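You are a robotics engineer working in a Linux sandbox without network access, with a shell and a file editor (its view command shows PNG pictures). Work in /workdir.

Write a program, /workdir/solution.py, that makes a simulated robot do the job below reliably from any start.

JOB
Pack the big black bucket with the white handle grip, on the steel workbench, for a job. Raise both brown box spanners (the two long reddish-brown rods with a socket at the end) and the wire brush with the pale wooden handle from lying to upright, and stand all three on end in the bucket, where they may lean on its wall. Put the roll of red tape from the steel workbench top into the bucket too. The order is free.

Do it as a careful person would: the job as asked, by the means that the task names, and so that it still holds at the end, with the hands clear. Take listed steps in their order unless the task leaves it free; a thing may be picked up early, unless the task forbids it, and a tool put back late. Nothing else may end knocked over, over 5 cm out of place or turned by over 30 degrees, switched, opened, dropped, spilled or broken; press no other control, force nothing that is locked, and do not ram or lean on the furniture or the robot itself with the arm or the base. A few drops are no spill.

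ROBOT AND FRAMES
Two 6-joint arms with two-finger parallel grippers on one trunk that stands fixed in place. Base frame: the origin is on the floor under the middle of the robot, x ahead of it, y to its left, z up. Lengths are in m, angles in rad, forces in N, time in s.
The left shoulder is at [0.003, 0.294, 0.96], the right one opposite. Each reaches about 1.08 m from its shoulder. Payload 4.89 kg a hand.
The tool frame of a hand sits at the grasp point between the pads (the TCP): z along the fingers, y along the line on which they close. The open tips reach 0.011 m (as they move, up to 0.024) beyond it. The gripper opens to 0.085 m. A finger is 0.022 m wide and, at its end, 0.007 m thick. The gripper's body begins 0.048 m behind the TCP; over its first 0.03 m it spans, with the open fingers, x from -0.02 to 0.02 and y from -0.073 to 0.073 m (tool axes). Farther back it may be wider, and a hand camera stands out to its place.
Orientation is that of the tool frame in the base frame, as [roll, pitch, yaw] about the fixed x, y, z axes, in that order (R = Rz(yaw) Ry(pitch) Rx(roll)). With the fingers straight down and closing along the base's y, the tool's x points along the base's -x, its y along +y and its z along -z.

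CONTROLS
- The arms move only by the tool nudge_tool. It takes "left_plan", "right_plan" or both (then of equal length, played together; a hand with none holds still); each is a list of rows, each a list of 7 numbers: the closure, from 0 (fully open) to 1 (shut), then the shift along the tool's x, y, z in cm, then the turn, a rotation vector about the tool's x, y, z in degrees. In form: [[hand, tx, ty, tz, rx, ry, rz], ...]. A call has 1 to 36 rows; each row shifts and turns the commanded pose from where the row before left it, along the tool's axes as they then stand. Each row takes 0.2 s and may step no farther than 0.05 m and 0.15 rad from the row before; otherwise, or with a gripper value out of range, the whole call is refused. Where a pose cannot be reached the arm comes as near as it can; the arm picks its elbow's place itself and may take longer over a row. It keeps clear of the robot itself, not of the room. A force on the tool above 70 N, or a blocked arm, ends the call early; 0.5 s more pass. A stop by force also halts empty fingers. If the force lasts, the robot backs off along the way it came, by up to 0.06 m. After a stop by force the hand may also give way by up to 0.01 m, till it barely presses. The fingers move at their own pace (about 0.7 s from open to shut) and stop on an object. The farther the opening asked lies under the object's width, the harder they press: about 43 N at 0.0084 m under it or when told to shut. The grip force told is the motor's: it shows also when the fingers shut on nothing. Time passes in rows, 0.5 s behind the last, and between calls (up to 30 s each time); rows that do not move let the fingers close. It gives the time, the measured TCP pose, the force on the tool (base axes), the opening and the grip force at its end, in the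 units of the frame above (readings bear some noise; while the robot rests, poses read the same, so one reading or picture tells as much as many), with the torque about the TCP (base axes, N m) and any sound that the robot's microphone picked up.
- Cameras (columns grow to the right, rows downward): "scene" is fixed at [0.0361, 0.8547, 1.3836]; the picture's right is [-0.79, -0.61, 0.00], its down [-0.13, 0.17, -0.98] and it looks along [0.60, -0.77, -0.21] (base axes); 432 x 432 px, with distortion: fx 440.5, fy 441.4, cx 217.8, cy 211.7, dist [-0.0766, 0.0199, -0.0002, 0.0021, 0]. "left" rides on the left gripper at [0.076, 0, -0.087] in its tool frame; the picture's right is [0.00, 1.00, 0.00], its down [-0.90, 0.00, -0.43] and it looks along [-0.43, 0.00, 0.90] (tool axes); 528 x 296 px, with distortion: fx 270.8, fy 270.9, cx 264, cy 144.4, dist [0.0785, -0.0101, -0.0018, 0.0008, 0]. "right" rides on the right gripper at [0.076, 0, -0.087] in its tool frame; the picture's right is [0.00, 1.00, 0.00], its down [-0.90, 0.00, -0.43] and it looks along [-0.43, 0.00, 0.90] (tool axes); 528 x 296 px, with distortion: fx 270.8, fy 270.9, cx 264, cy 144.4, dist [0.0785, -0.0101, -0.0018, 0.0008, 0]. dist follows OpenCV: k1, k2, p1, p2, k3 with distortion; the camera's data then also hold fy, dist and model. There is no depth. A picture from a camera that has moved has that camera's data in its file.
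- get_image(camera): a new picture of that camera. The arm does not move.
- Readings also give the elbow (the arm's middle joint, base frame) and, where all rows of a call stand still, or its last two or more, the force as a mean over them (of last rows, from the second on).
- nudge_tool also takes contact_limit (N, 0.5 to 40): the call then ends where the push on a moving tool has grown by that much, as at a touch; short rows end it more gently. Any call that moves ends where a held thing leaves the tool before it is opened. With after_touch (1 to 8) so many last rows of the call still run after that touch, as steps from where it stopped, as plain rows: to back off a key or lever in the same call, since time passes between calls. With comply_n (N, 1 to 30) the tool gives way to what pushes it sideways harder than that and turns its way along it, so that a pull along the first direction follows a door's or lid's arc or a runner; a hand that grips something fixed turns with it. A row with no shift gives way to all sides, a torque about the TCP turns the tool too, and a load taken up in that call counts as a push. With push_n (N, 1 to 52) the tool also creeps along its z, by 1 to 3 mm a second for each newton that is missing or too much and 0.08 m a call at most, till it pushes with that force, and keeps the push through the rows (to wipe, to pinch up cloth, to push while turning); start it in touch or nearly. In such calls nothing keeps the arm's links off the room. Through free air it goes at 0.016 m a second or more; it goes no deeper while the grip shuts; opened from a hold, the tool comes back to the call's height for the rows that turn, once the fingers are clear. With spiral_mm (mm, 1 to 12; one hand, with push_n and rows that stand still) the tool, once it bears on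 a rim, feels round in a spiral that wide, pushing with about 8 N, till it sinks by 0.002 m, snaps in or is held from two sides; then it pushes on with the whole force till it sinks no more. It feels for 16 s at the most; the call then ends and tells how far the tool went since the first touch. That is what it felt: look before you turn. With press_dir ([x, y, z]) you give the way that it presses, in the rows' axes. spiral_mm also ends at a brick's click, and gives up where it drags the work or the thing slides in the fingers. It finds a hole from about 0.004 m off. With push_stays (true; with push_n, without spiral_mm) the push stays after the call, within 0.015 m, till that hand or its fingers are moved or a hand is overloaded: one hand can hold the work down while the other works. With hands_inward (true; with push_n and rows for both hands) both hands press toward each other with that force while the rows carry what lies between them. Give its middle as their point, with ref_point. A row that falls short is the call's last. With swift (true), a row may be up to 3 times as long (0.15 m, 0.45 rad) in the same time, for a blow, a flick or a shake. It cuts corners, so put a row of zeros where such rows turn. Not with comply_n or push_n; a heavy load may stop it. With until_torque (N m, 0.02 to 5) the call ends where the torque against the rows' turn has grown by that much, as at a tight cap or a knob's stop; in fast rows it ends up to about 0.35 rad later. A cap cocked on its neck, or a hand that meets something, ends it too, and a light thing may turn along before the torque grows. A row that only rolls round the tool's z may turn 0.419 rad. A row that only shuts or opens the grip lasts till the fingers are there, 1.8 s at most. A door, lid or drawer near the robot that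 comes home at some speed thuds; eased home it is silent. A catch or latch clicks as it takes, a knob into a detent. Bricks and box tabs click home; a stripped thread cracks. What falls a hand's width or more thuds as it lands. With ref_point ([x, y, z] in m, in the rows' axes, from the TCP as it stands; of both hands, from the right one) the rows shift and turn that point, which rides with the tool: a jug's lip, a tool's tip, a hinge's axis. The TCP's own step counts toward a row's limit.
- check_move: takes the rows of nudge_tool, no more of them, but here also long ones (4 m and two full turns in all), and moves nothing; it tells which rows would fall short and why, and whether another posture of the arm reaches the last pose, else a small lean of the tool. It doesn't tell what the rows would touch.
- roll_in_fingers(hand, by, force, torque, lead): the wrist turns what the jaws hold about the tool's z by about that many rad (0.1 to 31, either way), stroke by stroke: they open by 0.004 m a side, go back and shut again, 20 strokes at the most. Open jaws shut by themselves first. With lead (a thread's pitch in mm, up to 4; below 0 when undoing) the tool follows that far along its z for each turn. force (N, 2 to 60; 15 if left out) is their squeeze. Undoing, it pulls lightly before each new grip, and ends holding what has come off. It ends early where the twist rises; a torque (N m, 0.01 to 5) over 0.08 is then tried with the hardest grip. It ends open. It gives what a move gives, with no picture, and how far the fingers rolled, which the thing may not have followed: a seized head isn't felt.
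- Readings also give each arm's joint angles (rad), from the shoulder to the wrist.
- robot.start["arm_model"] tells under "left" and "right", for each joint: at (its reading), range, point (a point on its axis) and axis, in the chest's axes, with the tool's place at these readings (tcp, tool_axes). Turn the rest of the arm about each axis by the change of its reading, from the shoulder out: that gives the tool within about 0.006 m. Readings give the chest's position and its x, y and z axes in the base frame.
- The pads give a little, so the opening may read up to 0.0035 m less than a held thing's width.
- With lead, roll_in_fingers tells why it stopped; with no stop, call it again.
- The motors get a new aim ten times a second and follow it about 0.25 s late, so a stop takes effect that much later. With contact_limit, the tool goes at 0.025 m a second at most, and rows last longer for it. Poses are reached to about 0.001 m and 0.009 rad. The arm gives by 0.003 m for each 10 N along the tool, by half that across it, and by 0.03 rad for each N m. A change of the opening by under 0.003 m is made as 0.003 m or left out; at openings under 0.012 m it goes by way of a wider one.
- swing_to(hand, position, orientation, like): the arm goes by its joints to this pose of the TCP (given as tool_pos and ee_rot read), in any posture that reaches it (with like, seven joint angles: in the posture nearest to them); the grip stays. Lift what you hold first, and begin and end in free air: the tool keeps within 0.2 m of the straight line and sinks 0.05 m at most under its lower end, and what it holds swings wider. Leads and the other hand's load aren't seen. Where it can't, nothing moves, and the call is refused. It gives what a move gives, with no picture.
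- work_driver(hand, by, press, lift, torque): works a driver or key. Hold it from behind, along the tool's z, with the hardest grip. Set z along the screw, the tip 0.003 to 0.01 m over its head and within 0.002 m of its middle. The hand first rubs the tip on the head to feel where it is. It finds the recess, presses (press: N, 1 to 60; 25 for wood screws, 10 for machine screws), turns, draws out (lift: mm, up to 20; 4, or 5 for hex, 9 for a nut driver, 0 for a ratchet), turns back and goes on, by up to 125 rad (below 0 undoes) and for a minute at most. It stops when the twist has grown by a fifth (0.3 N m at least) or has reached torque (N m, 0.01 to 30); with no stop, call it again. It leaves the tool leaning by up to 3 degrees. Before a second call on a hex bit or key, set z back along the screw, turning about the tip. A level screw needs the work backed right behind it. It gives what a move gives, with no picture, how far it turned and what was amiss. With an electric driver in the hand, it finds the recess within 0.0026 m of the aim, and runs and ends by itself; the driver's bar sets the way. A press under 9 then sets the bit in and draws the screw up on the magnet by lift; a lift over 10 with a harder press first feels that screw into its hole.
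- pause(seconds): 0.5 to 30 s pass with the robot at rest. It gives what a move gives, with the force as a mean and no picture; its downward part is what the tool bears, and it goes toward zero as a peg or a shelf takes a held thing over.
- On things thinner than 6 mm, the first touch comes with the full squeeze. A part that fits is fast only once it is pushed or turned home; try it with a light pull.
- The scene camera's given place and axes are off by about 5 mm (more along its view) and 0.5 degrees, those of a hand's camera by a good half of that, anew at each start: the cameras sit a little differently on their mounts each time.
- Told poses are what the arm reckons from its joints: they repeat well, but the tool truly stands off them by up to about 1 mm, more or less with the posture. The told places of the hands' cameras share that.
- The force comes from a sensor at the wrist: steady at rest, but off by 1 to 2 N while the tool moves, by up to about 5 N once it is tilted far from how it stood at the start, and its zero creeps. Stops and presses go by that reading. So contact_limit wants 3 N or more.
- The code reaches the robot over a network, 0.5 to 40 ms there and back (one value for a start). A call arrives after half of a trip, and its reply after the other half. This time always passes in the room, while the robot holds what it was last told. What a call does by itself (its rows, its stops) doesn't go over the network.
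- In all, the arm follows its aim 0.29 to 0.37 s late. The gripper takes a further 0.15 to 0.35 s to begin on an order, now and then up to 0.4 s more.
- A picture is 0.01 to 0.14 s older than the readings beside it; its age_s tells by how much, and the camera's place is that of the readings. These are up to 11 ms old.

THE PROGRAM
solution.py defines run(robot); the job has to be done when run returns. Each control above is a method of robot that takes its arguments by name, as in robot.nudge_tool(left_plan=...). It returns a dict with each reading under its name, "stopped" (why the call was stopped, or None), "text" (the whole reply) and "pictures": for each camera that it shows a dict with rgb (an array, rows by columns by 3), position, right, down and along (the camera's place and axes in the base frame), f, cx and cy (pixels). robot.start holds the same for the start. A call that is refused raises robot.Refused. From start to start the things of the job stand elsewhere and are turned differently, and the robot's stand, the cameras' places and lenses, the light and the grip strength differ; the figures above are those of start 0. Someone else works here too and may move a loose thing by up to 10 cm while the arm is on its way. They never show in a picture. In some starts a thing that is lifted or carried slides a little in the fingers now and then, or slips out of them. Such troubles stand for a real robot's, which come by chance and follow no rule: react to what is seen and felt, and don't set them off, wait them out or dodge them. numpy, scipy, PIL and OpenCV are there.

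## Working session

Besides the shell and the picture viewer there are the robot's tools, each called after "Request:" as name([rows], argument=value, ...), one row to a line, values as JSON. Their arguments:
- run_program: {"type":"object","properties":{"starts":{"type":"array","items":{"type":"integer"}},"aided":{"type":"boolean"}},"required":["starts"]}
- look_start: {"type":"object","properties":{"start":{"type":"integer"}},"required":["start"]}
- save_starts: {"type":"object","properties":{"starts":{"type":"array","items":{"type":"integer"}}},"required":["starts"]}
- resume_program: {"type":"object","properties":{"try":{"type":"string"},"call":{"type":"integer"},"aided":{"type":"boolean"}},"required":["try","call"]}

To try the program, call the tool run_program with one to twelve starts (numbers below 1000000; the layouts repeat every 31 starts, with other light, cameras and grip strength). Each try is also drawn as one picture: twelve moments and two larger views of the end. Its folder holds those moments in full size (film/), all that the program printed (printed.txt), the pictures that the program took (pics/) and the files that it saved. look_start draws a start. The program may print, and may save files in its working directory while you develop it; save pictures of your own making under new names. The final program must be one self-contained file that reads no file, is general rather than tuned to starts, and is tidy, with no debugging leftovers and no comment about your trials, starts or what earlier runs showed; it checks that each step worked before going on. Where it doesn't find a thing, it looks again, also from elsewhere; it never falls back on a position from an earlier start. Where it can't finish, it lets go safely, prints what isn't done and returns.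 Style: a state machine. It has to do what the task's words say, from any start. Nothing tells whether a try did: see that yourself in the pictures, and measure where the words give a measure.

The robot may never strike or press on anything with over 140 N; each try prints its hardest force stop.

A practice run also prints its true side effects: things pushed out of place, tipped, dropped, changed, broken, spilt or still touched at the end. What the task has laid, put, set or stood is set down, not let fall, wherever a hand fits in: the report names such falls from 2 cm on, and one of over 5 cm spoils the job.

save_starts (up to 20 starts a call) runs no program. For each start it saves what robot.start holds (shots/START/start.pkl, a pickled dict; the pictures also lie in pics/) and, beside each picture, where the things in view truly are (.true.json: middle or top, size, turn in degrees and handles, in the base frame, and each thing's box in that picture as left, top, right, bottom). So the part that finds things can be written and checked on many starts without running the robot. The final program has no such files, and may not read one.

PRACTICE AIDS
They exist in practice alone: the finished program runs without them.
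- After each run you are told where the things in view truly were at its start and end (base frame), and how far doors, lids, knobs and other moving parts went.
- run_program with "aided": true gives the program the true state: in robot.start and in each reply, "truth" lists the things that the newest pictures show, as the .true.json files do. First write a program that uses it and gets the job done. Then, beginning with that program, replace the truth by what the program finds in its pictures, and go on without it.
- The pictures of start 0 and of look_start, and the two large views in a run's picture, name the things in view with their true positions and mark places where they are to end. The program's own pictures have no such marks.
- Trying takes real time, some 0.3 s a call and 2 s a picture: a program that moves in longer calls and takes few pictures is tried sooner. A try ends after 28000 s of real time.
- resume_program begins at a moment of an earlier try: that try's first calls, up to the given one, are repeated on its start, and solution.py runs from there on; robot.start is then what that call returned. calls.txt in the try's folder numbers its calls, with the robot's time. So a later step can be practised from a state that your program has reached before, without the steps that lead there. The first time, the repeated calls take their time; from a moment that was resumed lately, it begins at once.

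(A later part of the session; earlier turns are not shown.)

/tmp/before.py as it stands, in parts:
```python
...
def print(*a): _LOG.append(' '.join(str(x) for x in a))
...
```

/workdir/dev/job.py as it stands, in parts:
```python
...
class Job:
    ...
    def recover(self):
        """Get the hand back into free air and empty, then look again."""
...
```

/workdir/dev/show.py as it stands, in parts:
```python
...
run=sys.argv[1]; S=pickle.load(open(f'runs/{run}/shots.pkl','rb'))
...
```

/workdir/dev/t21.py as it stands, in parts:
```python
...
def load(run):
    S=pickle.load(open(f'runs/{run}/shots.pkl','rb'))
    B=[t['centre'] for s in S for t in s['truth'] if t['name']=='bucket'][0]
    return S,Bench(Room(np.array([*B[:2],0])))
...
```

```bash
cd /workdir; cat dev/job.py
```

```text
class Bench:
    """What lies on the bench, and the choice of how to take it and where to put it down."""

    def __init__(self, room):
        self.room = room
        self.front = room.bucket[0] - FLOOR_RADIUS      # the bucket stands at the front edge
        strip = grid(self.front + np.arange(0.01, 0.2, 0.01), np.arange(-0.8, 0.8, 0.01), BENCH).reshape(-1, 3)
        self.strip = strip[np.abs(strip[:, 1] - room.bucket[1]) > 0.16]
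        self.corners = [self.front - 0.01, room.bucket[1] - 1.15], [self.front + 0.42, room.bucket[1] + 0.45]
        self.things = []
        self.free = None        # tells how far points are from everything but these things
        self.misses = []        # grasps that came to nothing

    def missed(self, thing):
        return [grasp for grasp in self.misses if np.linalg.norm(grasp.thing.centre - thing.centre) < 0.015]

    def take_stock(self, views, wanted):
        """Find the wanted things in the views; returns whether all show plainly."""
        self.things = []
        for kind, count in wanted.items():
            found = find(kind, views, *self.corners, self.strip)
            self.things += sorted(found, key=lambda thing: 0.06 * len(self.missed(thing)) - thing.score)[:count]
        self.free = Clutter(views, *self.corners, self.strip).apart_from(self.things)
        return sum(thing.score > PLAIN for thing in self.things) == sum(wanted.values())

    def find_near(self, thing, view):
        """The plainest thing of its kind about where this one lay, other than the known ones, or None."""
        low, high = np.maximum(thing.centre[:2] - 0.13, self.corners[0]), thing.centre[:2] + 0.13
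        return next((found for found in find(thing.kind, [view], low, high, self.strip) if found.score > PLAIN
                     and all(other.distance(found.line()).mean() > 0.005 for other in self.others(thing))), None)

    def others(self, thing):
        return [other for other in self.things if other is not thing]

    def swap(self, thing, new):
        self.things[self.things.index(thing)] = new

    def finger_room(self, grasp):
        points = grasp.fingers()
        return min([self.free(points).min()] + [other.distance(points).min() for other in self.others(grasp.thing)])

    def overhang(self, arm, poses, held=None):
        """How far low parts of the arm, and of what it holds, reach over things of unknown height."""
        centres, radii, _ = arm.body(poses, arm.width)
        depths = ((radii - self.free(centres)) * (centres[..., 2] - radii < CLUTTER + 0.025)).ravel()
        if held:
            depths = np.r_[depths, (held.shape.radius - self.free(held.spheres(poses))).ravel()]
        return max(depths.max(), 0.0)

    def brink(self, grasp):
        """By how much a thing is nearer to the bench's edge than is safe, lying or lifted."""
        return max(self.front + 0.07 - grasp.thing.centre[0] - min(grasp.over[0] - grasp.pose[0], 0), 0)

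    def merit(self, grasp):
        """Room for the arm and the fingers, and a liking for the usual grip and for one that has not failed."""
        shape, (heading, tilt) = grasp.shape, grasp.pose[3:]
        repeats = sum(np.abs((miss.pose - grasp.pose) * [1, 1, 0, 0.001, 0]).max() < 0.012 for miss in self.missed(grasp.thing))
        rank = shape.to_carry.index(grasp.place) if grasp.place in shape.to_carry else 0
        return (min(grasp.room, 0.05) + 3 * min(self.finger_room(grasp), 0.008) - 0.4 * self.overhang(grasp.arm, grasp.pose[None])
                - 0.3 * self.brink(grasp) - 0.005 * rank - 0.005 * shape.openings.index(grasp.opening) - 0.04 * repeats
                - 2e-4 * abs(tilt - shape.tilt) - 2e-5 * abs(heading - 180))

    def grasps(self, arm, thing, packing):
        """The grasps that the arm can make, the best first."""
        grasps = self.room.grasps(arm, thing, packing)
        for grasp in grasps:
            if self.finger_room(grasp) < 0.005:
                grasp.opening = thing.shape.openings[1]
        return sorted(grasps, key=lambda grasp: -self.merit(grasp))

    def spots(self, thing):
        """Free places on the bench for a thing, with their ratings, the best first."""
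        rated = []
        for x, y, heading in product(self.front + np.arange(0.04, 0.21, 0.015), self.room.bucket[1] - np.arange(0.22, 0.8, 0.03),
                                     (0,) if thing.shape is TAPE else (55, 70, 85, 270, 285, 300)):
            spot = thing.at((x, y), heading)
            line, radius = spot.line(), thing.shape.radius
            gap = min(self.free(line).min() - radius, self.free(spot.centre) - 0.035)
            apart = min([other.distance(line).min() for other in self.others(thing)]
                        + [bucket_distance(line, self.room.bucket).min() - 0.015])
            period = 360 if thing.kind == "brush" else 180
            turn = abs((heading - thing.heading + period / 2) % period - period / 2)
            if line[:, 0].min() - self.front - radius > 0.008 and apart > 0.03:
                rating = min(gap, 0.025) + 0.3 * min(x - self.front, 0.1) + 0.3 * min(apart, 0.05)
                rated.append((rating - 0.015 * np.linalg.norm(spot.centre - thing.centre) - 1e-4 * turn, spot))
        return sorted(rated, key=lambda pair: -pair[0])

    def ease(self, packer, spot):
        """How well the packing arm gets at a thing there. None unless it does so even a little farther away."""
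        def best(thing):
            ways = [(210, TAPE_TILT), (240, TAPE_TILT)] if shape is TAPE else [(0, ROD_TILT)]
            grasps = [Grasp(packer, thing, *way, shape.to_raise, shape.openings[0]).choose_approach(self.room) for way in ways]
            return max(grasps, key=lambda grasp: grasp.room)

        shape = spot.shape
        grasp, farther = best(spot), spot.centre + 0.012 * flat(heading_of(spot.centre - packer.base))
        if grasp.room > 0.025 and best(spot.at(farther, spot.heading)).room > 0.012:
            return min(grasp.room, 0.05) - self.brink(grasp)
        return None

    def relay(self, arm, packer, thing):
        """A grasp for this arm and a spot where the packing arm gets at the thing, or None."""
        grasps = self.grasps(arm, thing, False)[:8]
        merits = [self.merit(grasp) for grasp in grasps]
        best, choice = -1.0, None
        for rating, spot in self.spots(thing) if grasps else ():
            if rating + 0.05 + merits[0] < best + 0.003:
                break
            ease = self.ease(packer, spot)
            for grasp, merit in zip(grasps, merits) if ease is not None else ():
                if rating + ease + merit <= best:
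                    break
                turns = {"tape": (0, *(h - grasp.back for h in (180, 150, 210))), "brush": (0,), "spanner": (0, 180)}[thing.kind]
                targets = [grasp.of(spot.at(spot.centre, spot.heading + turn), self.room) for turn in turns]
                targets = [target for target in targets if target.room > 0.025]
                if targets:
                    target = min(targets, key=lambda t: abs(t.pose[3] - grasp.pose[3]))
                    value = rating + ease + merit - 1e-4 * abs(target.pose[3] - grasp.pose[3])
                    if value > best:
                        best, choice = value, (grasp, target.thing)
        return choice


WANTED = Counter(tape=1, spanner=2, brush=1)    # in the order of packing: the hand needs the whole bucket for the tape
PARKED = {"left": pose([0.42, 0.45, 1.34], 180, 0), "right": pose([0.36, -0.56, 1.3], 180, 0)}
SIDES = (-60, 90, 15)       # of the bucket, for the rods in their order
CAMERA = np.array([0.076, 0.0, -0.087])
PATIENCE = 30               # setbacks and changes of plan


class Setback(Exception):
    """A step has not worked."""


class Job:
    """The state machine: each state is a method that returns the next one.

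    Only the left arm reaches into the bucket. What it cannot take where it lies is first relayed to a spot where it can."""

    def __init__(self, robot):
        self.robot = robot
        self.left, self.right = Arm(robot, "left"), Arm(robot, "right")
        self.room = self.bench = None
        self.grasp = self.spot = None   # spot: where the thing is to be relayed to
        self.way_out = []               # back to free air, for the hand that has the grasp
        self.released = Counter()       # let go in the bucket
        self.carried = Counter()        # on its way there since the last look into it
        self.packed = Counter()         # seen in it
        self.views = []
        self.setbacks = self.searches = 0

    def run(self):
        state = self.locate_bucket
        while state:
            try:
                state = state()
            except (Setback, self.robot.Refused) as trouble:
                print("Setback:", trouble)
                self.setbacks += 1
                state = self.recover if self.setbacks < PATIENCE + 3 else self.let_go if state != self.let_go else None
        self.report()

    # Steps that the states share.

    def go(self, arm, *ways, **options):
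        if not arm.move(*ways, **options):
            raise Setback(arm.stopped or "the %s hand fell short of its goal" % arm.name)

    def travel(self, arm, goal, held=None):
        ways = self.room.route(arm, arm.pose, goal, held)
        if not ways:
            raise Setback("no free way for the %s hand" % arm.name)
        self.go(arm, *ways)

    def park(self, arm):
        if np.linalg.norm(arm.pose[:3] - PARKED[arm.name][:3]) > 0.02:
            self.travel(arm, PARKED[arm.name])

    def look_from(self, arm, place, heading, tilt):
        self.park(self.right if arm is self.left else self.left)
        self.travel(arm, arm.within_reach(pose(place, heading, tilt)))
        return arm.look()

    def leave(self):
        ways, self.way_out = self.way_out, self.way_out[-1:]
        self.go(self.grasp.arm, *ways, step=0.025)
        self.way_out = []

    def holds(self):
        low, high = self.grasp.shape.widths
        return self.grasp.arm.closure == 1 and low < self.grasp.arm.width < high

    def check_hold(self):
        if not self.holds():
            raise Setback("the %s is not in the fingers" % self.grasp.thing.kind)

    def check_seat(self, least=13):
        """See how a rod sits in the hand; returns whether it has turned there by so many degrees since the last look."""
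        self.check_hold()
        grasp = self.grasp
        if grasp.shape in (TAPE, BRUSH_ON_SIDE):
            return False
        centre, slant, fit = sit_in_hand(grasp.arm.look(), grasp)
        turned = fit > 0.6 and abs(slant - grasp.slant) >= least
        if turned:
            grasp.centre, grasp.slant = centre, slant
        return turned

    def set_down(self, spot):
        """Lay what the hand holds on the bench below it, and draw back."""
        arm = self.grasp.arm
        self.check_seat()
        target = self.grasp.laying(spot, self.room)
        self.way_out = [target.over]
        self.go(arm, target.lifted, step=0.02)
        for force in (7, 15):
            arm.move(shifted(target.pose, -0.008 * UP), step=0.01, contact_limit=force)
            self.check_hold()
            if arm.pose[2] - target.pose[2] < 0.015:
                arm.open_to(target.opening)
                self.way_out.insert(0, target.near)
                return self.leave()
        raise Setback("the %s does not come down on the bench" % spot.kind)

    def way_in(self):
        """The poses that take what the left hand holds into the bucket."""
        grasp = self.grasp
        if grasp.shape is TAPE:
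            ways, room = self.room.tape_way(grasp)
        else:
            liked = SIDES[min(len(self.room.standing), 2)]
            options = [self.room.rod_way(grasp, side, grasp.shape.lean + more)
                       for side in sorted(range(-105, 121, 15), key=lambda s: abs(s - liked)) for more in (0, -3)]
            ways, room = max(options, key=lambda option: min(option[1], 0.006))
        turn = grasp.slant - grasp.pose[4]
        if room < (0.002 if turn else -0.008) or turn < -11:
            raise Setback("the %s does not go into the bucket the way it is held" % grasp.thing.kind)
        return ways

    def report(self):
        missing = WANTED - self.packed
        leaning = [foot for foot, top in self.room.standing if (top - foot)[2] < 0.85 * np.linalg.norm(top - foot)] if self.room else []
        if missing:
            print("Not done, not seen in the bucket:", ", ".join(missing.elements()))
        if leaning:
            print("Not done: %d of the tools in the bucket lean too far." % len(leaning))
        if not missing and not leaning:
            print("Done: the tape lies in the bucket, and the brush and both spanners stand in it.")

    # The states.

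    def locate_bucket(self):
        for y in (0.36, 0.6, 0.12):
            self.go(self.left, self.left.within_reach(pose([0.58, y, 1.37], 180, 8)))
            centre, score = find_bucket(self.left.look(), np.array([0.7, y]), 0.25)
            if score > 0.33:
                self.room = Room(centre)
                self.bench = Bench(self.room)
                return self.inspect
        raise Setback("the bucket is not to be seen")

    def inspect(self):
        """Look into the bucket from two sides: where it stands and what is in it."""
        self.left.open_to(OPENING)
        views, centres = [], []
        for heading in (45, 300):
            camera = self.room.bucket + [-0.02, 0, 1.48]
            views.append(self.look_from(self.left, camera - axes_of(pose(camera, heading, 25)) @ CAMERA, heading, 25))
            centre, score = find_bucket(views[-1], self.room.bucket, 0.13)
            centres += [centre] * (score > 0.33)
        if not centres:
            self.room = None
            raise Setback("the bucket is no longer where it was")
        self.room.bucket = np.mean(centres, 0)
        contents, seen, rods = Contents(views, self.room.bucket), Counter(), []
        expected = (self.released | self.packed) + self.carried
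        for shape in (TAPE, BRUSH, SPANNER, SPANNER):
            if seen[shape.kind] < expected[shape.kind]:
                place, score = contents.tape() if shape is TAPE else contents.rod(shape)
                if score > 0.35:
                    seen[shape.kind] += 1
                    if shape is TAPE:
                        self.room.tape = place
                    else:
                        rods.append(place)
        if len(rods) >= len(self.room.standing):
            self.room.standing = rods
        self.packed, self.carried = self.packed | seen, Counter()
        return self.survey if WANTED - self.packed else self.finish

    def survey(self):
        front, y = self.bench.front, self.room.bucket[1]
        self.views = [self.look_from(self.right, [front + 0.05, y + dy, 1.24], 180, 6) for dy in (-0.8, -0.56, -0.33)]
        complete = self.bench.take_stock(self.views, WANTED - self.packed)
        return self.choose if complete else self.search

    def search(self):
        """Look from other places for what the survey has not shown."""
        front, y, wanted = self.bench.front, self.room.bucket[1], WANTED - self.packed
        views = [self.look_from(self.right, [front + 0.1, y + dy, 1.3], 180, -4) for dy in (-0.95, -0.68, -0.44)]
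        views += [self.look_from(self.left, [front + 0.05, y + dy, 1.36], 180, 0) for dy in (-0.2, 0.25)]
        if not self.bench.take_stock(views, wanted):
            self.bench.take_stock(views + self.views, wanted)
        return self.choose

    def choose(self):
        """Plan for the next thing in the order, but put off a rod that has failed or lies under another."""
        def rank(thing):
            under = any(other.score > thing.score and other.distance(thing.line()).min() < 0 for other in self.bench.others(thing))
            return thing.shape is not TAPE, len(self.bench.missed(thing)), under, list(WANTED).index(thing.kind), thing.centre[0]

        if self.setbacks >= PATIENCE:
            return self.finish
        for thing in sorted(self.bench.things, key=rank):
            if self.plan(thing):
                return self.approach
        self.searches += 1
        return self.inspect if self.searches < 3 else self.finish

    def plan(self, thing):
        """Choose the next grasp of a thing: one to pack it or else one to relay it."""
        direct = self.bench.grasps(self.left, thing, True)
        choice = (direct[0], None) if direct else None
        if not direct or self.bench.finger_room(direct[0]) < 0.002 or len(self.bench.missed(thing)) % 3 == 2:
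            choice = self.bench.relay(self.right, self.left, thing) or choice or self.bench.relay(self.left, self.left, thing)
        if choice:
            self.grasp, self.spot = choice
        return bool(choice)

    def approach(self):
        """Go over the thing and look whether it still lies as it did."""
        grasp, bench = self.grasp, self.bench
        arm, thing = grasp.arm, grasp.thing
        self.park(self.right if arm is self.left else self.left)
        arm.open_to(grasp.opening)
        self.travel(arm, grasp.over)
        view = arm.look()
        same, near = find_again(thing, view, bench.strip, close=False), bench.find_near(thing, view)
        if same and max(same.score, thing.score) > PLAIN and not (near and near.score > same.score + 0.1):
            bench.swap(thing, same)
            self.grasp = grasp.of(same, self.room)
            return self.grip
        if not near:
            bench.misses.append(grasp)
            raise Setback("the %s is no longer there" % thing)
        self.setbacks += 1
        bench.swap(thing, near)
        return self.choose

    def grip(self):
        grasp, arm = self.grasp, self.grasp.arm
        self.bench.misses.append(grasp)
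        self.way_out = [grasp.over]
        self.go(arm, grasp.near, step=0.01, contact_limit=6)
        thing = find_again(grasp.thing, arm.look(), self.bench.strip, close=True)
        if not thing:
            raise Setback("the %s is no longer there" % grasp.thing)
        self.bench.swap(grasp.thing, thing)
        grasp = self.grasp = grasp.of(thing, self.room)
        self.way_out = [grasp.near, grasp.over]
        arm.move(grasp.near, grasp.pose, step=0.01, contact_limit=5)
        if np.linalg.norm(arm.pose[:3] - grasp.pose[:3]) > 0.008:
            raise Setback("the fingers met something at the %s" % thing)
        arm.open_to(0)
        self.check_hold()
        self.bench.misses.pop()
        return self.relay if self.spot else self.carry

    def relay(self):
        """Move the thing along the bench, low over it where the way is known to be free."""
        grasp, bench, arm = self.grasp, self.bench, self.grasp.arm
        target = grasp.of(self.spot, self.room)
        low = [grasp.lifted, target.lifted]
        if self.room.clearance(arm, low, arm.width, grasp) > 0.025 and bench.overhang(arm, sample(low), grasp) < 0.01:
            self.way_out = []
            self.go(arm, grasp.lifted, step=0.025)
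            self.check_hold()
            self.go(arm, target.lifted, step=0.03)
        else:
            self.leave()
            self.check_hold()
            self.travel(arm, target.over, grasp)
        self.set_down(self.spot)
        thing = find_again(self.spot, arm.look(), bench.strip, close=False)
        if not thing:
            raise Setback("the %s is not where it was laid" % self.spot.kind)
        thing.score = max(thing.score, self.spot.score)
        bench.swap(grasp.thing, thing)
        direct = bench.grasps(self.left, thing, True)
        if not direct:
            raise Setback("the left hand does not get at the %s" % thing)
        self.grasp, self.spot = direct[0], None
        return self.approach

    def carry(self):
        """Bring the thing over the bucket, a rod upright."""
        self.carried = Counter([self.grasp.thing.kind])
        self.leave()
        self.check_seat()
        self.travel(self.left, self.way_in()[0], self.grasp)
        return self.insert

    def insert(self):
        grasp, arm = self.grasp, self.left
        turned = self.check_seat(least=7)
        entry, middle, *rest = self.way_in()
        if turned:
            self.travel(arm, entry, grasp)
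        self.way_out = [entry]
        self.go(arm, middle, step=0.01, contact_limit=6)
        if self.check_seat():
            return self.insert_anew
        self.way_out = [middle, entry]
        beyond = shifted(rest[-1], -(0.006 if grasp.shape is TAPE else 0.03) * UP)
        arm.move(*rest, beyond, step=0.01, contact_limit=4)
        self.check_hold()
        if arm.pose[2] - rest[-1][2] > 0.028 or not (arm.stopped or grasp.shape is TAPE):
            raise Setback("the %s does not come down on the bucket's bottom" % grasp.thing.kind)
        return self.release

    def insert_anew(self):
        """A rod has turned in the fingers on its way down: draw it out and start from the entry that suits it now."""
        self.setbacks += 1
        self.leave()
        self.travel(self.left, self.way_in()[0], self.grasp)
        return self.insert if self.setbacks < PATIENCE else self.recover

    def release(self):
        grasp, arm = self.grasp, self.left
        arm.open_to(0.072 if grasp.shape is TAPE else grasp.shape.openings[0])
        self.released, self.carried = (self.released | self.packed) + self.carried, Counter()
        foot, top = arm.position + grasp.ends() @ arm.axes.T - self.room.bucket
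        if grasp.shape is TAPE:
            self.room.tape = foot
        else:
            self.room.standing.append((foot, top))
            back = shifted(arm.pose, -0.06 * arm.axes[:, 2])
            self.way_out = [back, shifted(back, 0.15 * UP)]
        self.leave()
        return self.inspect

    def recover(self):
        """Get the hand back into free air and empty, then look again."""
        if not self.room:
            return self.locate_bucket if self.setbacks < PATIENCE else None
        if self.grasp:
            grasp, arm = self.grasp, self.grasp.arm
            arm.rest()
            if arm.closure == 1 and not self.holds():
                arm.open_to(grasp.opening)
            if self.way_out:
                self.leave()
            if arm.pose[2] < CLUTTER + 0.05:
                self.go(arm, arm.within_reach(shifted(arm.pose, (CLUTTER + 0.08 - arm.pose[2]) * UP)), step=0.025)
            if self.holds():
                self.travel(arm, grasp.laying(grasp.thing, self.room).over, grasp)
                self.set_down(grasp.thing)
        if self.setbacks >= PATIENCE:
            return self.finish
        return self.survey if self.grasp and not self.carried and not self.released - self.packed else self.inspect

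    def let_go(self):
        """The last resort: lower what is held until it rests on something, and open the hand."""
        if self.grasp and self.holds():
            arm = self.grasp.arm
            arm.move(shifted(arm.pose, (BENCH + 0.02 - arm.pose[2]) * UP), step=0.01, contact_limit=7)
            arm.open_to(self.grasp.opening)
            arm.move(shifted(arm.pose, 0.15 * UP), step=0.01, contact_limit=7)
        return None

    def finish(self):
        self.park(self.left)
        self.park(self.right)
        return None


def run(robot):
    Job(robot).run()
```

```bash
cd /workdir; cat dev/log.py; cat dev/show.py; grep -n "" runs/017_start111/log.txt | sed -n 30,140p
```

```text
import pickle as _pk, traceback as _tb
np.set_printoptions(suppress=True, precision=4, linewidth=200)
_K={'box spanner':'spanner','wire brush':'brush','insulating tape':'tape','bucket':'bucket'}
import builtins as _bi
_LOG=[]; _S={}
def print(*a): _LOG.append(' '.join(str(x) for x in a))
def _note(*w): print('[%d %.0fs]'%(_S['spy'].n,_S['spy'].t),*w)
_LIE={BRUSH_ON_BACK:' BACK',BRUSH_ON_SIDE:' SIDE'}
def _t(t): return t and '%s%s (%.3f %.3f) %.0f s%.2f'%(t.kind,_LIE.get(t.shape,''),*t.centre[:2],t.heading,t.score)
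class _Spy:
    def __init__(s,r): s._r=r; s.n=0; s.t=0; s.truth=[]; s.shots=[]; s.last=r.start; s.known={}; s.state=''
    def __getattr__(s,k):
        v=getattr(s._r,k)
        if k in('start','Refused') or not callable(v): return v
        def f(**kw):
            o=v(**kw); s.n+=1; s.t=o.get('time',s.t)
            if 'time' in o: s.last=o
            if o.get('stopped'):
                a='left' if 'left_plan' in kw else 'right'
                print('   !! call' if 'contact_limit' not in kw else '   .. touch',s.n,o['stopped'][:60],o[a+'_tool_pos'],o[a+'_wrist_force'])
            snd=[l for l in o.get('text','').split('\n') if 'sound' in l or 'heard' in l or 'thud' in l]
            if snd: print('   ~~ call',s.n,snd)
            if k=='get_image':
                s.truth=[t for t in o.get('truth') or [] if t['name'] in _K]
                c=kw['camera']
                if c!='scene': s.shots.append(dict(n=s.n,cam=c,pic=o['pictures'][c],pos=np.array(s.last[c+'_tool_pos']),axes=Rotation.from_euler('xyz',s.last[c+'_ee_rot']).as_matrix(),width=s.last[c+'_gripper_width'],truth=s.truth,state=s.state))
                for t in s.truth:
                    key=(tuple(t['centre']),t['yaw'],t['tilt'])
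                    old=s.known.setdefault(t['name'],[])
                    if not any(np.abs(np.array(key[0])-o_[0]).max()<0.003 and abs(key[2]-o_[2])<2 for o_ in old):
                        old.append(key); print('      T',s.n,_K[t['name']],t['centre'],'yaw',t['yaw'],'tilt',t['tilt'],t['foot_top_z'])
            return o
        return f
def _after(owner,name,tell):
    f=owner[name] if isinstance(owner,dict) else getattr(owner,name)
    def g(*a,**k):
        o=f(*a,**k); w=tell(o,*a,**k)
        if w: _note(name,w)
        return o
    owner.__setitem__(name,g) if isinstance(owner,dict) else setattr(owner,name,g)
def _state(name):
    f=getattr(Job,name)
    def g(s): _S['spy'].state=name; _note('==',name); return f(s)
    setattr(Job,name,g)
for _n in 'locate_bucket inspect survey search choose approach grip relay carry insert insert_anew release recover let_go finish'.split(): _state(_n)
_G=globals()
_after(_G,'find_bucket',lambda o,*a:'%s %.2f'%(o[0][:2],o[1]))
_after(_G,'find_again',lambda o,t,*a,**k:'%s %s %s'%('close' if k.get('close') else 'over',_t(o),o and np.round(1000*(o.centre-t.centre)[:2])))
_after(_G,'find',lambda o,*a,**k:str([_t(t) for t in o]))
_after(_G,'sit_in_hand',lambda o,v,g:'%.0f fit %.2f %s'%(o[1]-g.pose[4],o[2],np.round(1000*(o[0]-g.centre))))
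_after(Contents,'tape',lambda o,*a:'%s %.2f'%(np.round(o[0],3).tolist(),o[1]))
_after(Contents,'rod',lambda o,s,sh:'%s %s %.2f'%(sh.kind,np.round(o[0],3).tolist(),o[1]))
_after(Job,'plan',lambda o,s,t:'%s %s %s place %s open %s room %.3f fingers %.3f -> %s'%(s.grasp.arm.name,_t(t),np.round(s.grasp.pose,3),s.grasp.place,s.grasp.opening,s.grasp.room,s.bench.finger_room(s.grasp),_t(s.spot)) if o else 'NONE for '+_t(t))
_after(Job,'way_in',lambda o,s:'%s room %.3f'%(np.round(o[-1],3),s.room.clearance(s.left,o[1:],.07 if s.grasp.shape is TAPE else s.grasp.opening)))
_after(Arm,'open_to',lambda o,s,w:w==0 and 'width %.4f at %s'%(s.width,np.round(s.pose,3)))
def run(robot):
    _S['spy']=spy=_Spy(robot); j=Job(spy)
    try: j.run()
    except Exception: _tb.print_exc(); print(_tb.format_exc())
    _pk.dump(spy.shots,open('shots.pkl','wb'))
    open('log.txt','w').write('\n'.join(_LOG)+'\n')
    _bi.print('packed',sum(j.packed.values()),'setbacks',j.setbacks,'CRASH' if any('Traceback' in l for l in _LOG) else '')
import sys,pickle,numpy as np,cv2
from PIL import Image
# show.py run n n n ...   (picture call numbers) ; g=gamma
run=sys.argv[1]; S=pickle.load(open(f'runs/{run}/shots.pkl','rb'))
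args=sys.argv[2:]; g=[float(a[2:]) for a in args if a.startswith('g=')]; g=g[0] if g else 1
ns=[int(a) for a in args if '=' not in a]
if not ns: print([(s['n'],s['cam'][0],s['state']) for s in S]); sys.exit()
ims=[]
for n in ns:
    s=min(S,key=lambda s:abs(s['n']-n)); im=(255*(np.array(s['pic']['rgb'])/255.)**(1/g)).astype(np.uint8).copy()
    cv2.putText(im,'%d %s %s'%(s['n'],s['cam'],s['state']),(3,14),0,0.45,(0,255,0)); ims.append(im)
w=2 if len(ims)<=4 else 3
while len(ims)%w: ims.append(ims[0]*0)
Image.fromarray(np.vstack([np.hstack(ims[i:i+w]) for i in range(0,len(ims),w)])).save('v/a.png')
30:[34 73s] == grip
31:[36 79s] find_again close tape (0.766 -0.038) 0 s0.79 [-1. -1.]
32:[38 84s] open_to width 0.0611 at [  0.766  -0.037   0.875 210.177 -14.095]
33:[38 84s] == carry
34:[39 87s] way_in [  0.638   0.339   0.891 153.     20.5  ] room 0.005
35:[40 90s] == insert
36:[40 90s] way_in [  0.638   0.339   0.891 153.     20.5  ] room 0.005
37:   .. touch 42 stopped in row 12 (left hand): the force on the tool changed [0.6375, 0.3394, 0.89] [1.1, 0.0, 0.5]
38:[42 104s] == release
39:[44 110s] == inspect
40:      T 47 tape [0.62, 0.347, 0.863] yaw -145.0 tilt 0 [0.854, 0.873]
41:[47 115s] find_bucket [0.6575 0.3602] 0.65
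42:[50 125s] find_bucket [0.6589 0.3621] 0.65
43:[50 125s] tape [-0.039, -0.012, 0.871] 0.98
44:[50 125s] == survey
45:[57 136s] find ['spanner (0.722 -0.454) 67 s0.84', 'spanner (0.704 -0.118) 91 s0.70']
46:[57 136s] find ['brush (0.637 -0.103) 90 s0.91']
47:[57 136s] == choose
48:[57 136s] plan right spanner (0.704 -0.118) 91 s0.70 [ 0.704 -0.118  0.879 91.    20.   ] place 0.0 open 0.044 room 0.163 fingers 0.024 -> spanner (0.750 0.021) 70 s0.70
49:[57 136s] == approach
50:[60 144s] find_again over spanner (0.705 -0.121) 91 s0.74 [ 1. -2.]
51:[60 144s] find ['spanner (0.705 -0.121) 91 s0.75']
52:[60 144s] == grip
53:[62 150s] find_again close spanner (0.704 -0.121) 91 s0.84 [-0. -0.]
54:[64 154s] open_to width 0.0185 at [ 0.705 -0.122  0.879 90.382 19.824]
55:[64 154s] == relay
56:      T 67 spanner [0.749, 0.022, 0.949] yaw -110.0 tilt 1 [0.933, 0.966]
57:[67 158s] sit_in_hand 2 fit 1.00 [ 2. -0. -6.]
58:   .. touch 69 stopped in row 10 (right hand): the force on the tool change [0.7502, 0.0218, 0.879] [-0.7, 0.2, -2.6]
59:      T 72 spanner [0.75, 0.023, 0.865] yaw -110.0 tilt 0 [0.849, 0.881]
60:[72 167s] find_again over spanner (0.751 0.023) 70 s0.82 [1. 2.]
61:[72 167s] == approach
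62:[76 178s] find_again over spanner (0.749 0.024) 70 s0.87 [-2.  1.]
63:[76 178s] find ['spanner (0.749 0.025) 69 s0.87']
64:[76 178s] == grip
65:      T 78 spanner [0.73, -0.044, 0.865] yaw -110.0 tilt 0 [0.849, 0.881]
66:[78 184s] find_again close spanner (0.751 0.023) 71 s0.56 [ 2. -1.]
67:[80 189s] open_to width 0.0185 at [ 0.742 -0.001  0.879 70.931 39.821]
68:[80 189s] == carry
69:      T 82 spanner [0.694, -0.02, 1.037] yaw -109.0 tilt 24 [0.975, 1.098]
70:[82 191s] sit_in_hand -14 fit 0.55 [1. 0. 9.]
71:[82 191s] way_in [  0.694   0.299   1.036 120.    -36.   ] room 0.021
72:[83 199s] == insert
73:      T 84 spanner [0.645, 0.331, 1.404] yaw -60.0 tilt 71 [1.252, 1.556]
74:[84 199s] sit_in_hand 2 fit 0.44 [-0.  0.  0.]
75:[84 199s] way_in [  0.694   0.299   1.036 120.    -36.   ] room 0.021
76:      T 86 spanner [0.69, 0.309, 1.205] yaw -60.0 tilt 67 [1.056, 1.354]
77:[86 208s] sit_in_hand 2 fit 0.40 [ 0.  0. -0.]
78:Setback: the spanner does not come down on the bucket's bottom
79:[87 216s] == recover
80:      T 91 bucket [0.684, 0.341, 0.982] yaw -98.0 tilt 0 [0.85, 1.115]
81:      T 91 tape [0.645, 0.332, 0.863] yaw -153.0 tilt 0 [0.854, 0.873]
82:[91 228s] sit_in_hand -12 fit 0.50 [0. 0. 9.]
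83:   .. touch 93 stopped in row 10 (left hand): the force on the tool changed [0.7431, -0.0006, 0.8821] [-0.3, 1.4, -1.2]
84:[95 238s] == inspect
85:      T 98 spanner [0.733, -0.043, 0.865] yaw -109.0 tilt 0 [0.849, 0.881]
86:[98 243s] find_bucket [0.6807 0.3423] 0.60
87:[101 253s] find_bucket [0.6819 0.3444] 0.66
88:[101 253s] tape [-0.039, -0.009, 0.871] 0.99
89:[101 253s] rod spanner [[-0.017, -0.048, 0.86], [-0.044, 0.021, 1.154]] 0.00
90:[101 253s] rod spanner [[-0.059, 0.052, 0.86], [-0.044, -0.018, 1.155]] 0.00
91:[101 253s] == survey
92:[108 265s] find ['spanner (0.721 -0.456) 67 s0.87', 'spanner (0.732 -0.042) 71 s0.81']
93:[108 265s] find ['brush (0.638 -0.102) 90 s0.91']
94:[108 265s] == choose
95:[108 265s] plan right spanner (0.721 -0.456) 67 s0.87 [  0.721  -0.456   0.879 247.2    20.   ] place 0.0 open 0.044 room 0.268 fingers 0.077 -> spanner (0.735 -0.327) 90 s0.87
96:[108 265s] == approach
97:[111 272s] find_again over spanner (0.722 -0.456) 67 s0.79 [ 0. -0.]
98:[111 272s] find ['spanner (0.722 -0.456) 67 s0.78']
99:[111 272s] == grip
100:[113 278s] find_again close spanner (0.722 -0.456) 67 s0.90 [0. 0.]
101:[115 282s] open_to width 0.0185 at [  0.722  -0.456   0.879 247.255  19.996]
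102:[115 282s] == relay
103:      T 118 spanner [0.735, -0.324, 0.949] yaw -90.0 tilt 2 [0.932, 0.966]
104:[118 286s] sit_in_hand 2 fit 0.94 [ 2.  0. -6.]
105:   .. touch 120 stopped in row 10 (right hand): the force on the tool change [0.7344, -0.3266, 0.8793] [0.4, 0.1, -1.8]
106:      T 123 spanner [0.734, -0.324, 0.865] yaw -90.0 tilt 0 [0.849, 0.881]
107:[123 295s] find_again over spanner (0.735 -0.328) 90 s0.83 [ 1. -2.]
108:[123 295s] == approach
109:[127 306s] find_again over spanner (0.735 -0.325) 90 s0.89 [0. 3.]
110:[127 306s] find ['spanner (0.735 -0.326) 90 s0.92']
111:[127 306s] == grip
112:[129 312s] find_again close spanner (0.735 -0.325) 90 s0.84 [0. 0.]
113:[131 317s] open_to width 0.0185 at [  0.735  -0.3     0.879 269.946  40.107]
114:[131 317s] == carry
115:      T 133 spanner [0.707, -0.295, 1.053] yaw -90.0 tilt 1 [1.037, 1.07]
116:[133 319s] sit_in_hand 4 fit 0.85 [-7.  0.  6.]
117:[133 319s] way_in [  0.717   0.281   1.036 120.    -36.   ] room 0.021
118:[134 326s] == insert
119:      T 135 spanner [0.656, 0.334, 1.342] yaw 118.0 tilt 86 [1.186, 1.497]
120:[135 326s] sit_in_hand -0 fit 0.89 [-9.  0. 12.]
121:[135 326s] way_in [  0.717   0.281   1.036 120.    -36.   ] room 0.021
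122:      T 137 spanner [0.697, 0.313, 1.142] yaw 119.0 tilt 82 [0.986, 1.298]
123:[137 335s] sit_in_hand -6 fit 0.79 [-4.  0. 10.]
124:   .. touch 138 stopped in row 17 (left hand): the force on the tool changed [0.7167, 0.2817, 1.0347] [-1.1, -2.0, -3.0]
125:[138 342s] == release
126:[140 346s] == inspect
127:      T 143 spanner [0.724, 0.267, 1.006] yaw 120.0 tilt 73 [0.854, 1.159]
128:[143 351s] find_bucket [0.6831 0.3404] 0.63
129:[146 361s] find_bucket [0.6845 0.3432] 0.64
130:[146 361s] tape [-0.039, -0.009, 0.871] 0.98
131:[146 361s] rod spanner [[0.011, -0.03, 0.86], [0.07, -0.117, 1.145]] 0.86
132:[146 361s] == survey
133:[153 373s] find ['spanner (0.732 -0.042) 71 s0.80']
134:[153 373s] find ['brush (0.638 -0.102) 90 s0.92']
135:[153 373s] == choose
136:[153 373s] plan left spanner (0.732 -0.042) 71 s0.80 [ 0.724 -0.066  0.879 70.6   40.   ] place -0.025 open 0.044 room 0.039 fingers 0.017 -> None
137:[153 373s] == approach
138:[157 385s] find_again over spanner (0.731 -0.043) 71 s0.88 [-1. -1.]
139:[157 385s] find ['spanner (0.731 -0.044) 71 s0.88']
140:[157 385s] == grip
```

```bash
cd /workdir
python3 dev/show.py 017_start110; python3 dev/show.py 017_start110 58 66 68 75 77 | head; head -c 1500 runs/017_start111/calls.txt; ls runs/017_start111; cat dev/t21.py | head -30
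```

```text
[(2, 'l', 'locate_bucket'), (6, 'l', 'inspect'), (9, 'l', 'inspect'), (12, 'r', 'survey'), (14, 'r', 'survey'), (16, 'r', 'survey'), (19, 'r', 'approach'), (21, 'r', 'grip'), (25, 'r', 'survey'), (27, 'r', 'survey'), (29, 'r', 'survey'), (32, 'r', 'approach'), (34, 'r', 'grip'), (43, 'r', 'relay'), (47, 'l', 'approach'), (49, 'l', 'grip'), (58, 'l', 'inspect'), (61, 'l', 'inspect'), (64, 'r', 'survey'), (66, 'r', 'survey'), (68, 'r', 'survey'), (70, 'r', 'search'), (72, 'r', 'search'), (74, 'r', 'search'), (77, 'l', 'search'), (79, 'l', 'search'), (83, 'r', 'approach'), (85, 'r', 'grip'), (90, 'r', 'relay'), (95, 'r', 'relay'), (99, 'l', 'approach'), (101, 'l', 'grip'), (105, 'l', 'carry'), (107, 'l', 'insert'), (109, 'l', 'insert'), (115, 'l', 'inspect'), (118, 'l', 'inspect'), (121, 'r', 'survey'), (123, 'r', 'survey'), (125, 'r', 'survey'), (127, 'r', 'search'), (129, 'r', 'search'), (131, 'r', 'search'), (134, 'l', 'search'), (136, 'l', 'search'), (140, 'r', 'approach'), (142, 'r', 'grip'), (147, 'r', 'relay'), (152, 'r', 'relay'), (156, 'l', 'approach'), (158, 'l', 'grip'), (162, 'l', 'carry'), (164, 'l', 'insert'), (166, 'l', 'insert'), (173, 'l', 'inspect'), (176, 'l', 'inspect'), (179, 'r', 'survey'), (181, 'r', 'survey'), (183, 'r', 'survey'), (185, 'r', 'search'), (187, 'r', 'search'), (189, 'r', 'search'), (192, 'l', 'search'), (194, 'l', 'search'), (197, 'l', 'approach'), (199, 'l', 'grip'), (203, 'l', 'carry'), (205, 'l', 'insert'), (207, 'l', 'insert'), (213, 'l', 'inspect'), (216, 'l', 'inspect'), (219, 'r', 'survey'), (221, 'r', 'survey'), (223, 'r', 'survey'), (225, 'r', 'search'), (227, 'r', 'search'), (229, 'r', 'search'), (232, 'l', 'search'), (234, 'l', 'search'), (237, 'l', 'inspect'), (240, 'l', 'inspect'), (243, 'r', 'survey'), (245,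 'r', 'survey'), (247, 'r', 'survey'), (249, 'r', 'search'), (251, 'r', 'search'), (253, 'r', 'search'), (256, 'l', 'search'), (258, 'l', 'search'), (261, 'l', 'inspect'), (264, 'l', 'inspect'), (267, 'r', 'survey'), (269, 'r', 'survey'), (271, 'r', 'survey'), (273, 'r', 'search'), (275, 'r', 'search'), (277, 'r', 'search'), (280, 'l', 'search'), (282, 'l', 'search')]
1 2.3 s nudge_tool
2 2.3 s get_image
3 4.3 s nudge_tool
4 6.8 s nudge_tool
5 12.2 s nudge_tool
6 12.2 s get_image
7 20.7 s nudge_tool
8 22.4 s nudge_tool
9 22.4 s get_image
10 27.4 s nudge_tool
11 29.6 s nudge_tool
12 29.6 s get_image
13 31.7 s nudge_tool
14 31.8 s get_image
15 33.7 s nudge_tool
16 33.7 s get_image
17 37.6 s nudge_tool
18 39.7 s nudge_tool
19 39.7 s get_image
20 46.1 s nudge_tool
21 46.1 s get_image
22 49.0 s nudge_tool
23 51.4 s nudge_tool
24 52.9 s nudge_tool
25 54.3 s nudge_tool
26 55.2 s nudge_tool
27 59.5 s nudge_tool
28 60.8 s nudge_tool
29 63.1 s nudge_tool
30 63.1 s get_image
31 67.5 s nudge_tool
32 68.8 s nudge_tool
33 72.9 s nudge_tool
34 72.9 s get_image
35 79.3 s nudge_tool
36 79.3 s get_image
37 82.2 s nudge_tool
38 84.4 s nudge_tool
39 86.9 s nudge_tool
40 90.5 s nudge_tool
41 99.5 s nudge_tool
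42 104.5 s nudge_tool
43 106.4 s nudge_tool
44 109.9 s nudge_tool
45 111.2 s nudge_tool
46 115.2 s nudge_tool
47 115.3 s get_image
48 123.6 s nudge_tool
49 125.1 s nudge_tool
50 125.1 s get_image
51 130.1 s nudge_tool
52 132.4 s nudge_tool
53 132.4 s get_image
54 134.5 s nudge_tool
55 134.5 s get_image
56 136.4 s nudge_tool
57 136.4 s get_image
58 140.3 s nudge_tool
59 143.8 s nudge_tool
60 143.8 s get_image
61 150.1 s nudge_tool
62 150.1 s get_image
63 153.0 s nudge_tool
64 154.5 s nudge_tool
65 156.0 s nudge_tool
66 157.7 s nudge_tool
67 157.7 s get_image
68 158.7 s nudge_tool
69 163.1 s nudge_tool
70 164.4 s nudge_tool
71 166.9 s nudge_tool
72 166.9 s calls.txt
film
film.png
log.txt
pics
printed.txt
shots.pkl
solution.py
# evidence maps round the brush in given shots
import pickle,sys
from PIL import Image
exec(open('solution.py').read().split('import pickle as _pk')[0])
def load(run):
    S=pickle.load(open(f'runs/{run}/shots.pkl','rb'))
    B=[t['centre'] for s in S for t in s['truth'] if t['name']=='bucket'][0]
    return S,Bench(Room(np.array([*B[:2],0])))
def view(s): return View(s['pic'],s['pos'],s['axes'],s['width'])
if __name__=='__main__':
  S,b=load(sys.argv[1]); rows=[]
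  for n in map(int,sys.argv[2:]):
    s=min(S,key=lambda s:abs(s['n']-n)); v=view(s)
    t=[t for t in s['truth'] if t['name']=='wire brush'][0]; c=np.array(t['centre'])
    pts=np.array([c[0],c[1],BENCH+.013])+np.arange(-.04,.04,.0015)[:,None,None]*flat(t['yaw']+90.)+np.arange(-.16,.16,.0015)[None,:,None]*flat(float(t['yaw']))
    col,seen=v.colours(pts); rel=col-v.bench_colour(b.strip); e=evidence(rel,seen)
    print(n,'handle r-g %.2f g %.2f r-b %.2f'%tuple(np.median(np.stack([rel[...,0]-rel[...,1],rel[...,1],rel[...,0]-rel[...,2]],-1)[23:30,35:95].reshape(-1,3),0)),'head r-g %.2f g %.2f r-b %.2f'%tuple(np.median(np.stack([rel[...,0]-rel[...,1],rel[...,1],rel[...,0]-rel[...,2]],-1)[23:30,120:180].reshape(-1,3),0)))
    rows.append(np.hstack([np.clip(np.exp(col)-6,0,255)]+[np.dstack([255*e[k]*seen]*3) for k in('wood','wire')]))
  Image.fromarray(cv2.resize(np.vstack(rows).astype(np.uint8),None,fx=1.6,fy=1.6,interpolation=cv2.INTER_NEAREST)).save('v/a.png')
```

View /workdir/v/a.png

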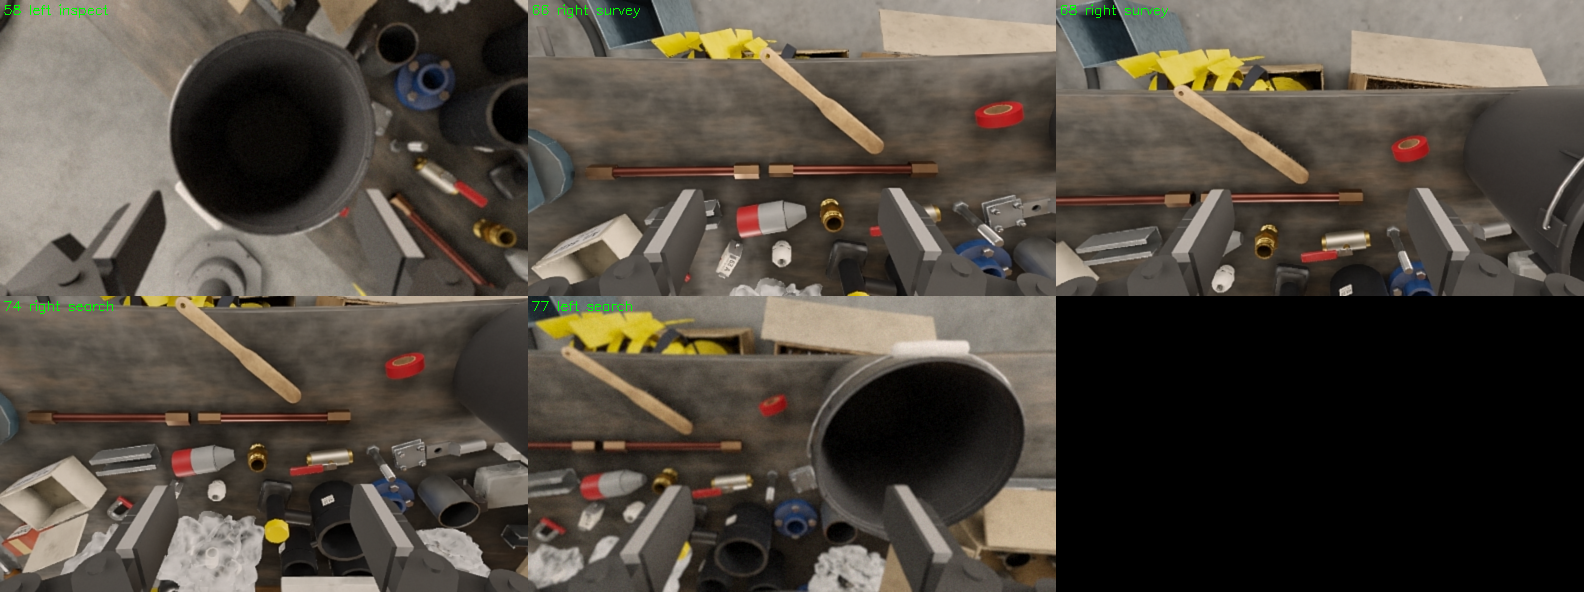

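```bash
cd /workdir; cat > dev/t32.py <<'E'
import re,glob,sys,collections,numpy as np
close=collections.defaultdict(list); fits=collections.defaultdict(list)
for f in sorted(sum([glob.glob('runs/%s_*/log.txt'%p) for p in sys.argv[1:]],[])):
    st=kind=None; run=f.split('/')[1]
    for l in open(f):
        m=re.match(r'\[(\d+) \d+s\] == (\w+)',l)
        if m: st=m[2]
        m=re.match(r'\[(\d+) \d+s\] find_again close (\w+( BACK| SIDE)?) \(.* s([\d.]+)',l)
        if m: kind=m[2]; close[kind].append((float(m[4]),run,int(m[1])))
        m=re.match(r'\[(\d+) \d+s\] sit_in_hand (\S+) fit (\S+)',l)
        if m: fits[kind,st].append((float(m[3]),run[2:3]+run[9:],int(m[1]),m[2]))
for k,v in close.items():
    v.sort(); print(k,len(v),'median',v[len(v)//2][0],[(a,r[2:3]+r[9:],n) for a,r,n in v[:7]])
for k,v in fits.items():
    v.sort(); print(k,len(v),'median',v[len(v)//2][0],v[:6])
E
python3 dev/t32.py 015 016 017; python3 dev/show.py 017_start111 76 78 82 84 86 91; python3 - <<'E'
import pickle
s=pickle.load(open('/workdir/shots/0/start.pkl','rb')) if __import__('os').path.exists('/workdir/shots/0/start.pkl') else None
print(s and [k for k in s.keys()])
E
```

```text
tape 53 median 0.69 [(0.45, '616', 49), (0.49, '616', 74), (0.55, '7106', 21), (0.56, '7103', 21), (0.56, '7113', 92), (0.57, '7106', 36), (0.58, '7113', 143)]
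spanner 110 median 0.86 [(0.56, '7111', 78), (0.7, '7103', 107), (0.73, '7102', 155), (0.74, '626', 123), (0.75, '616', 161), (0.76, '7113', 214), (0.77, '616', 145)]
brush 44 median 0.87 [(0.62, '7113', 278), (0.7, '7109', 242), (0.71, '625', 168), (0.72, '616', 191), (0.72, '7111', 205), (0.73, '616', 207), (0.74, '625', 152)]
brush BACK 2 median 0.91 [(0.86, '60', 187), (0.91, '60', 171)]
brush SIDE 2 median 0.94 [(0.93, '630', 258), (0.94, '630', 243)]
('spanner', 'relay') 49 median 0.95 [(0.53, '7103', 112, '2'), (0.8, '622', 129, '0'), (0.8, '7103', 67, '2'), (0.81, '622', 84, '0'), (0.82, '628', 92, '2'), (0.84, '60', 112, '2')]
('spanner', 'carry') 49 median 0.9 [(0.55, '7111', 82, '-14'), (0.75, '624', 82, '2'), (0.76, '624', 127, '2'), (0.76, '7110', 162, '4'), (0.77, '7110', 105, '4'), (0.79, '616', 120, '2')]
('spanner', 'insert') 98 median 0.86 [(0.4, '7111', 86, '2'), (0.44, '7111', 84, '2'), (0.71, '624', 131, '-0'), (0.74, '626', 131, '-0'), (0.74, '7106', 132, '-0'), (0.77, '7103', 138, '2')]
('brush BACK', 'relay') 1 median 0.86 [(0.86, '60', 176, '-0')]
('brush BACK', 'carry') 1 median 0.83 [(0.83, '60', 191, '-2')]
('brush BACK', 'insert') 2 median 0.65 [(0.54, '60', 193, '8'), (0.65, '60', 195, '4')]
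('brush', 'relay') 20 median 0.79 [(0.73, '620', 170, '-2'), (0.73, '7106', 158, '0'), (0.74, '624', 158, '0'), (0.74, '628', 238, '-4'), (0.75, '7103', 165, '0'), (0.76, '616', 196, '2')]
('brush', 'carry') 22 median 0.79 [(0.69, '626', 172, '-0'), (0.71, '620', 185, '0'), (0.71, '624', 173, '2'), (0.74, '7105', 198, '0'), (0.75, '7103', 180, '-0'), (0.76, '7108', 188, '-2')]
('brush', 'insert') 44 median 0.73 [(0.53, '624', 175, '2'), (0.56, '626', 174, '-2'), (0.58, '616', 213, '2'), (0.59, '622', 202, '6'), (0.59, '7107', 175, '-0'), (0.6, '7105', 201, '6')]
('spanner', 'recover') 1 median 0.5 [(0.5, '7111', 91, '-12')]
['stopped', 'text', 'time', 'left_tool_pos', 'left_ee_rot', 'left_wrist_force', 'left_moment', 'left_gripper_width', 'left_gripper_force', 'left_joint angles', 'left_elbow', 'right_tool_pos', 'right_ee_rot', 'right_wrist_force', 'right_moment', 'right_gripper_width', 'right_gripper_force', 'right_joint angles', 'right_elbow', 'chest position', 'chest axes', 'pictures', 'arm_model']
```

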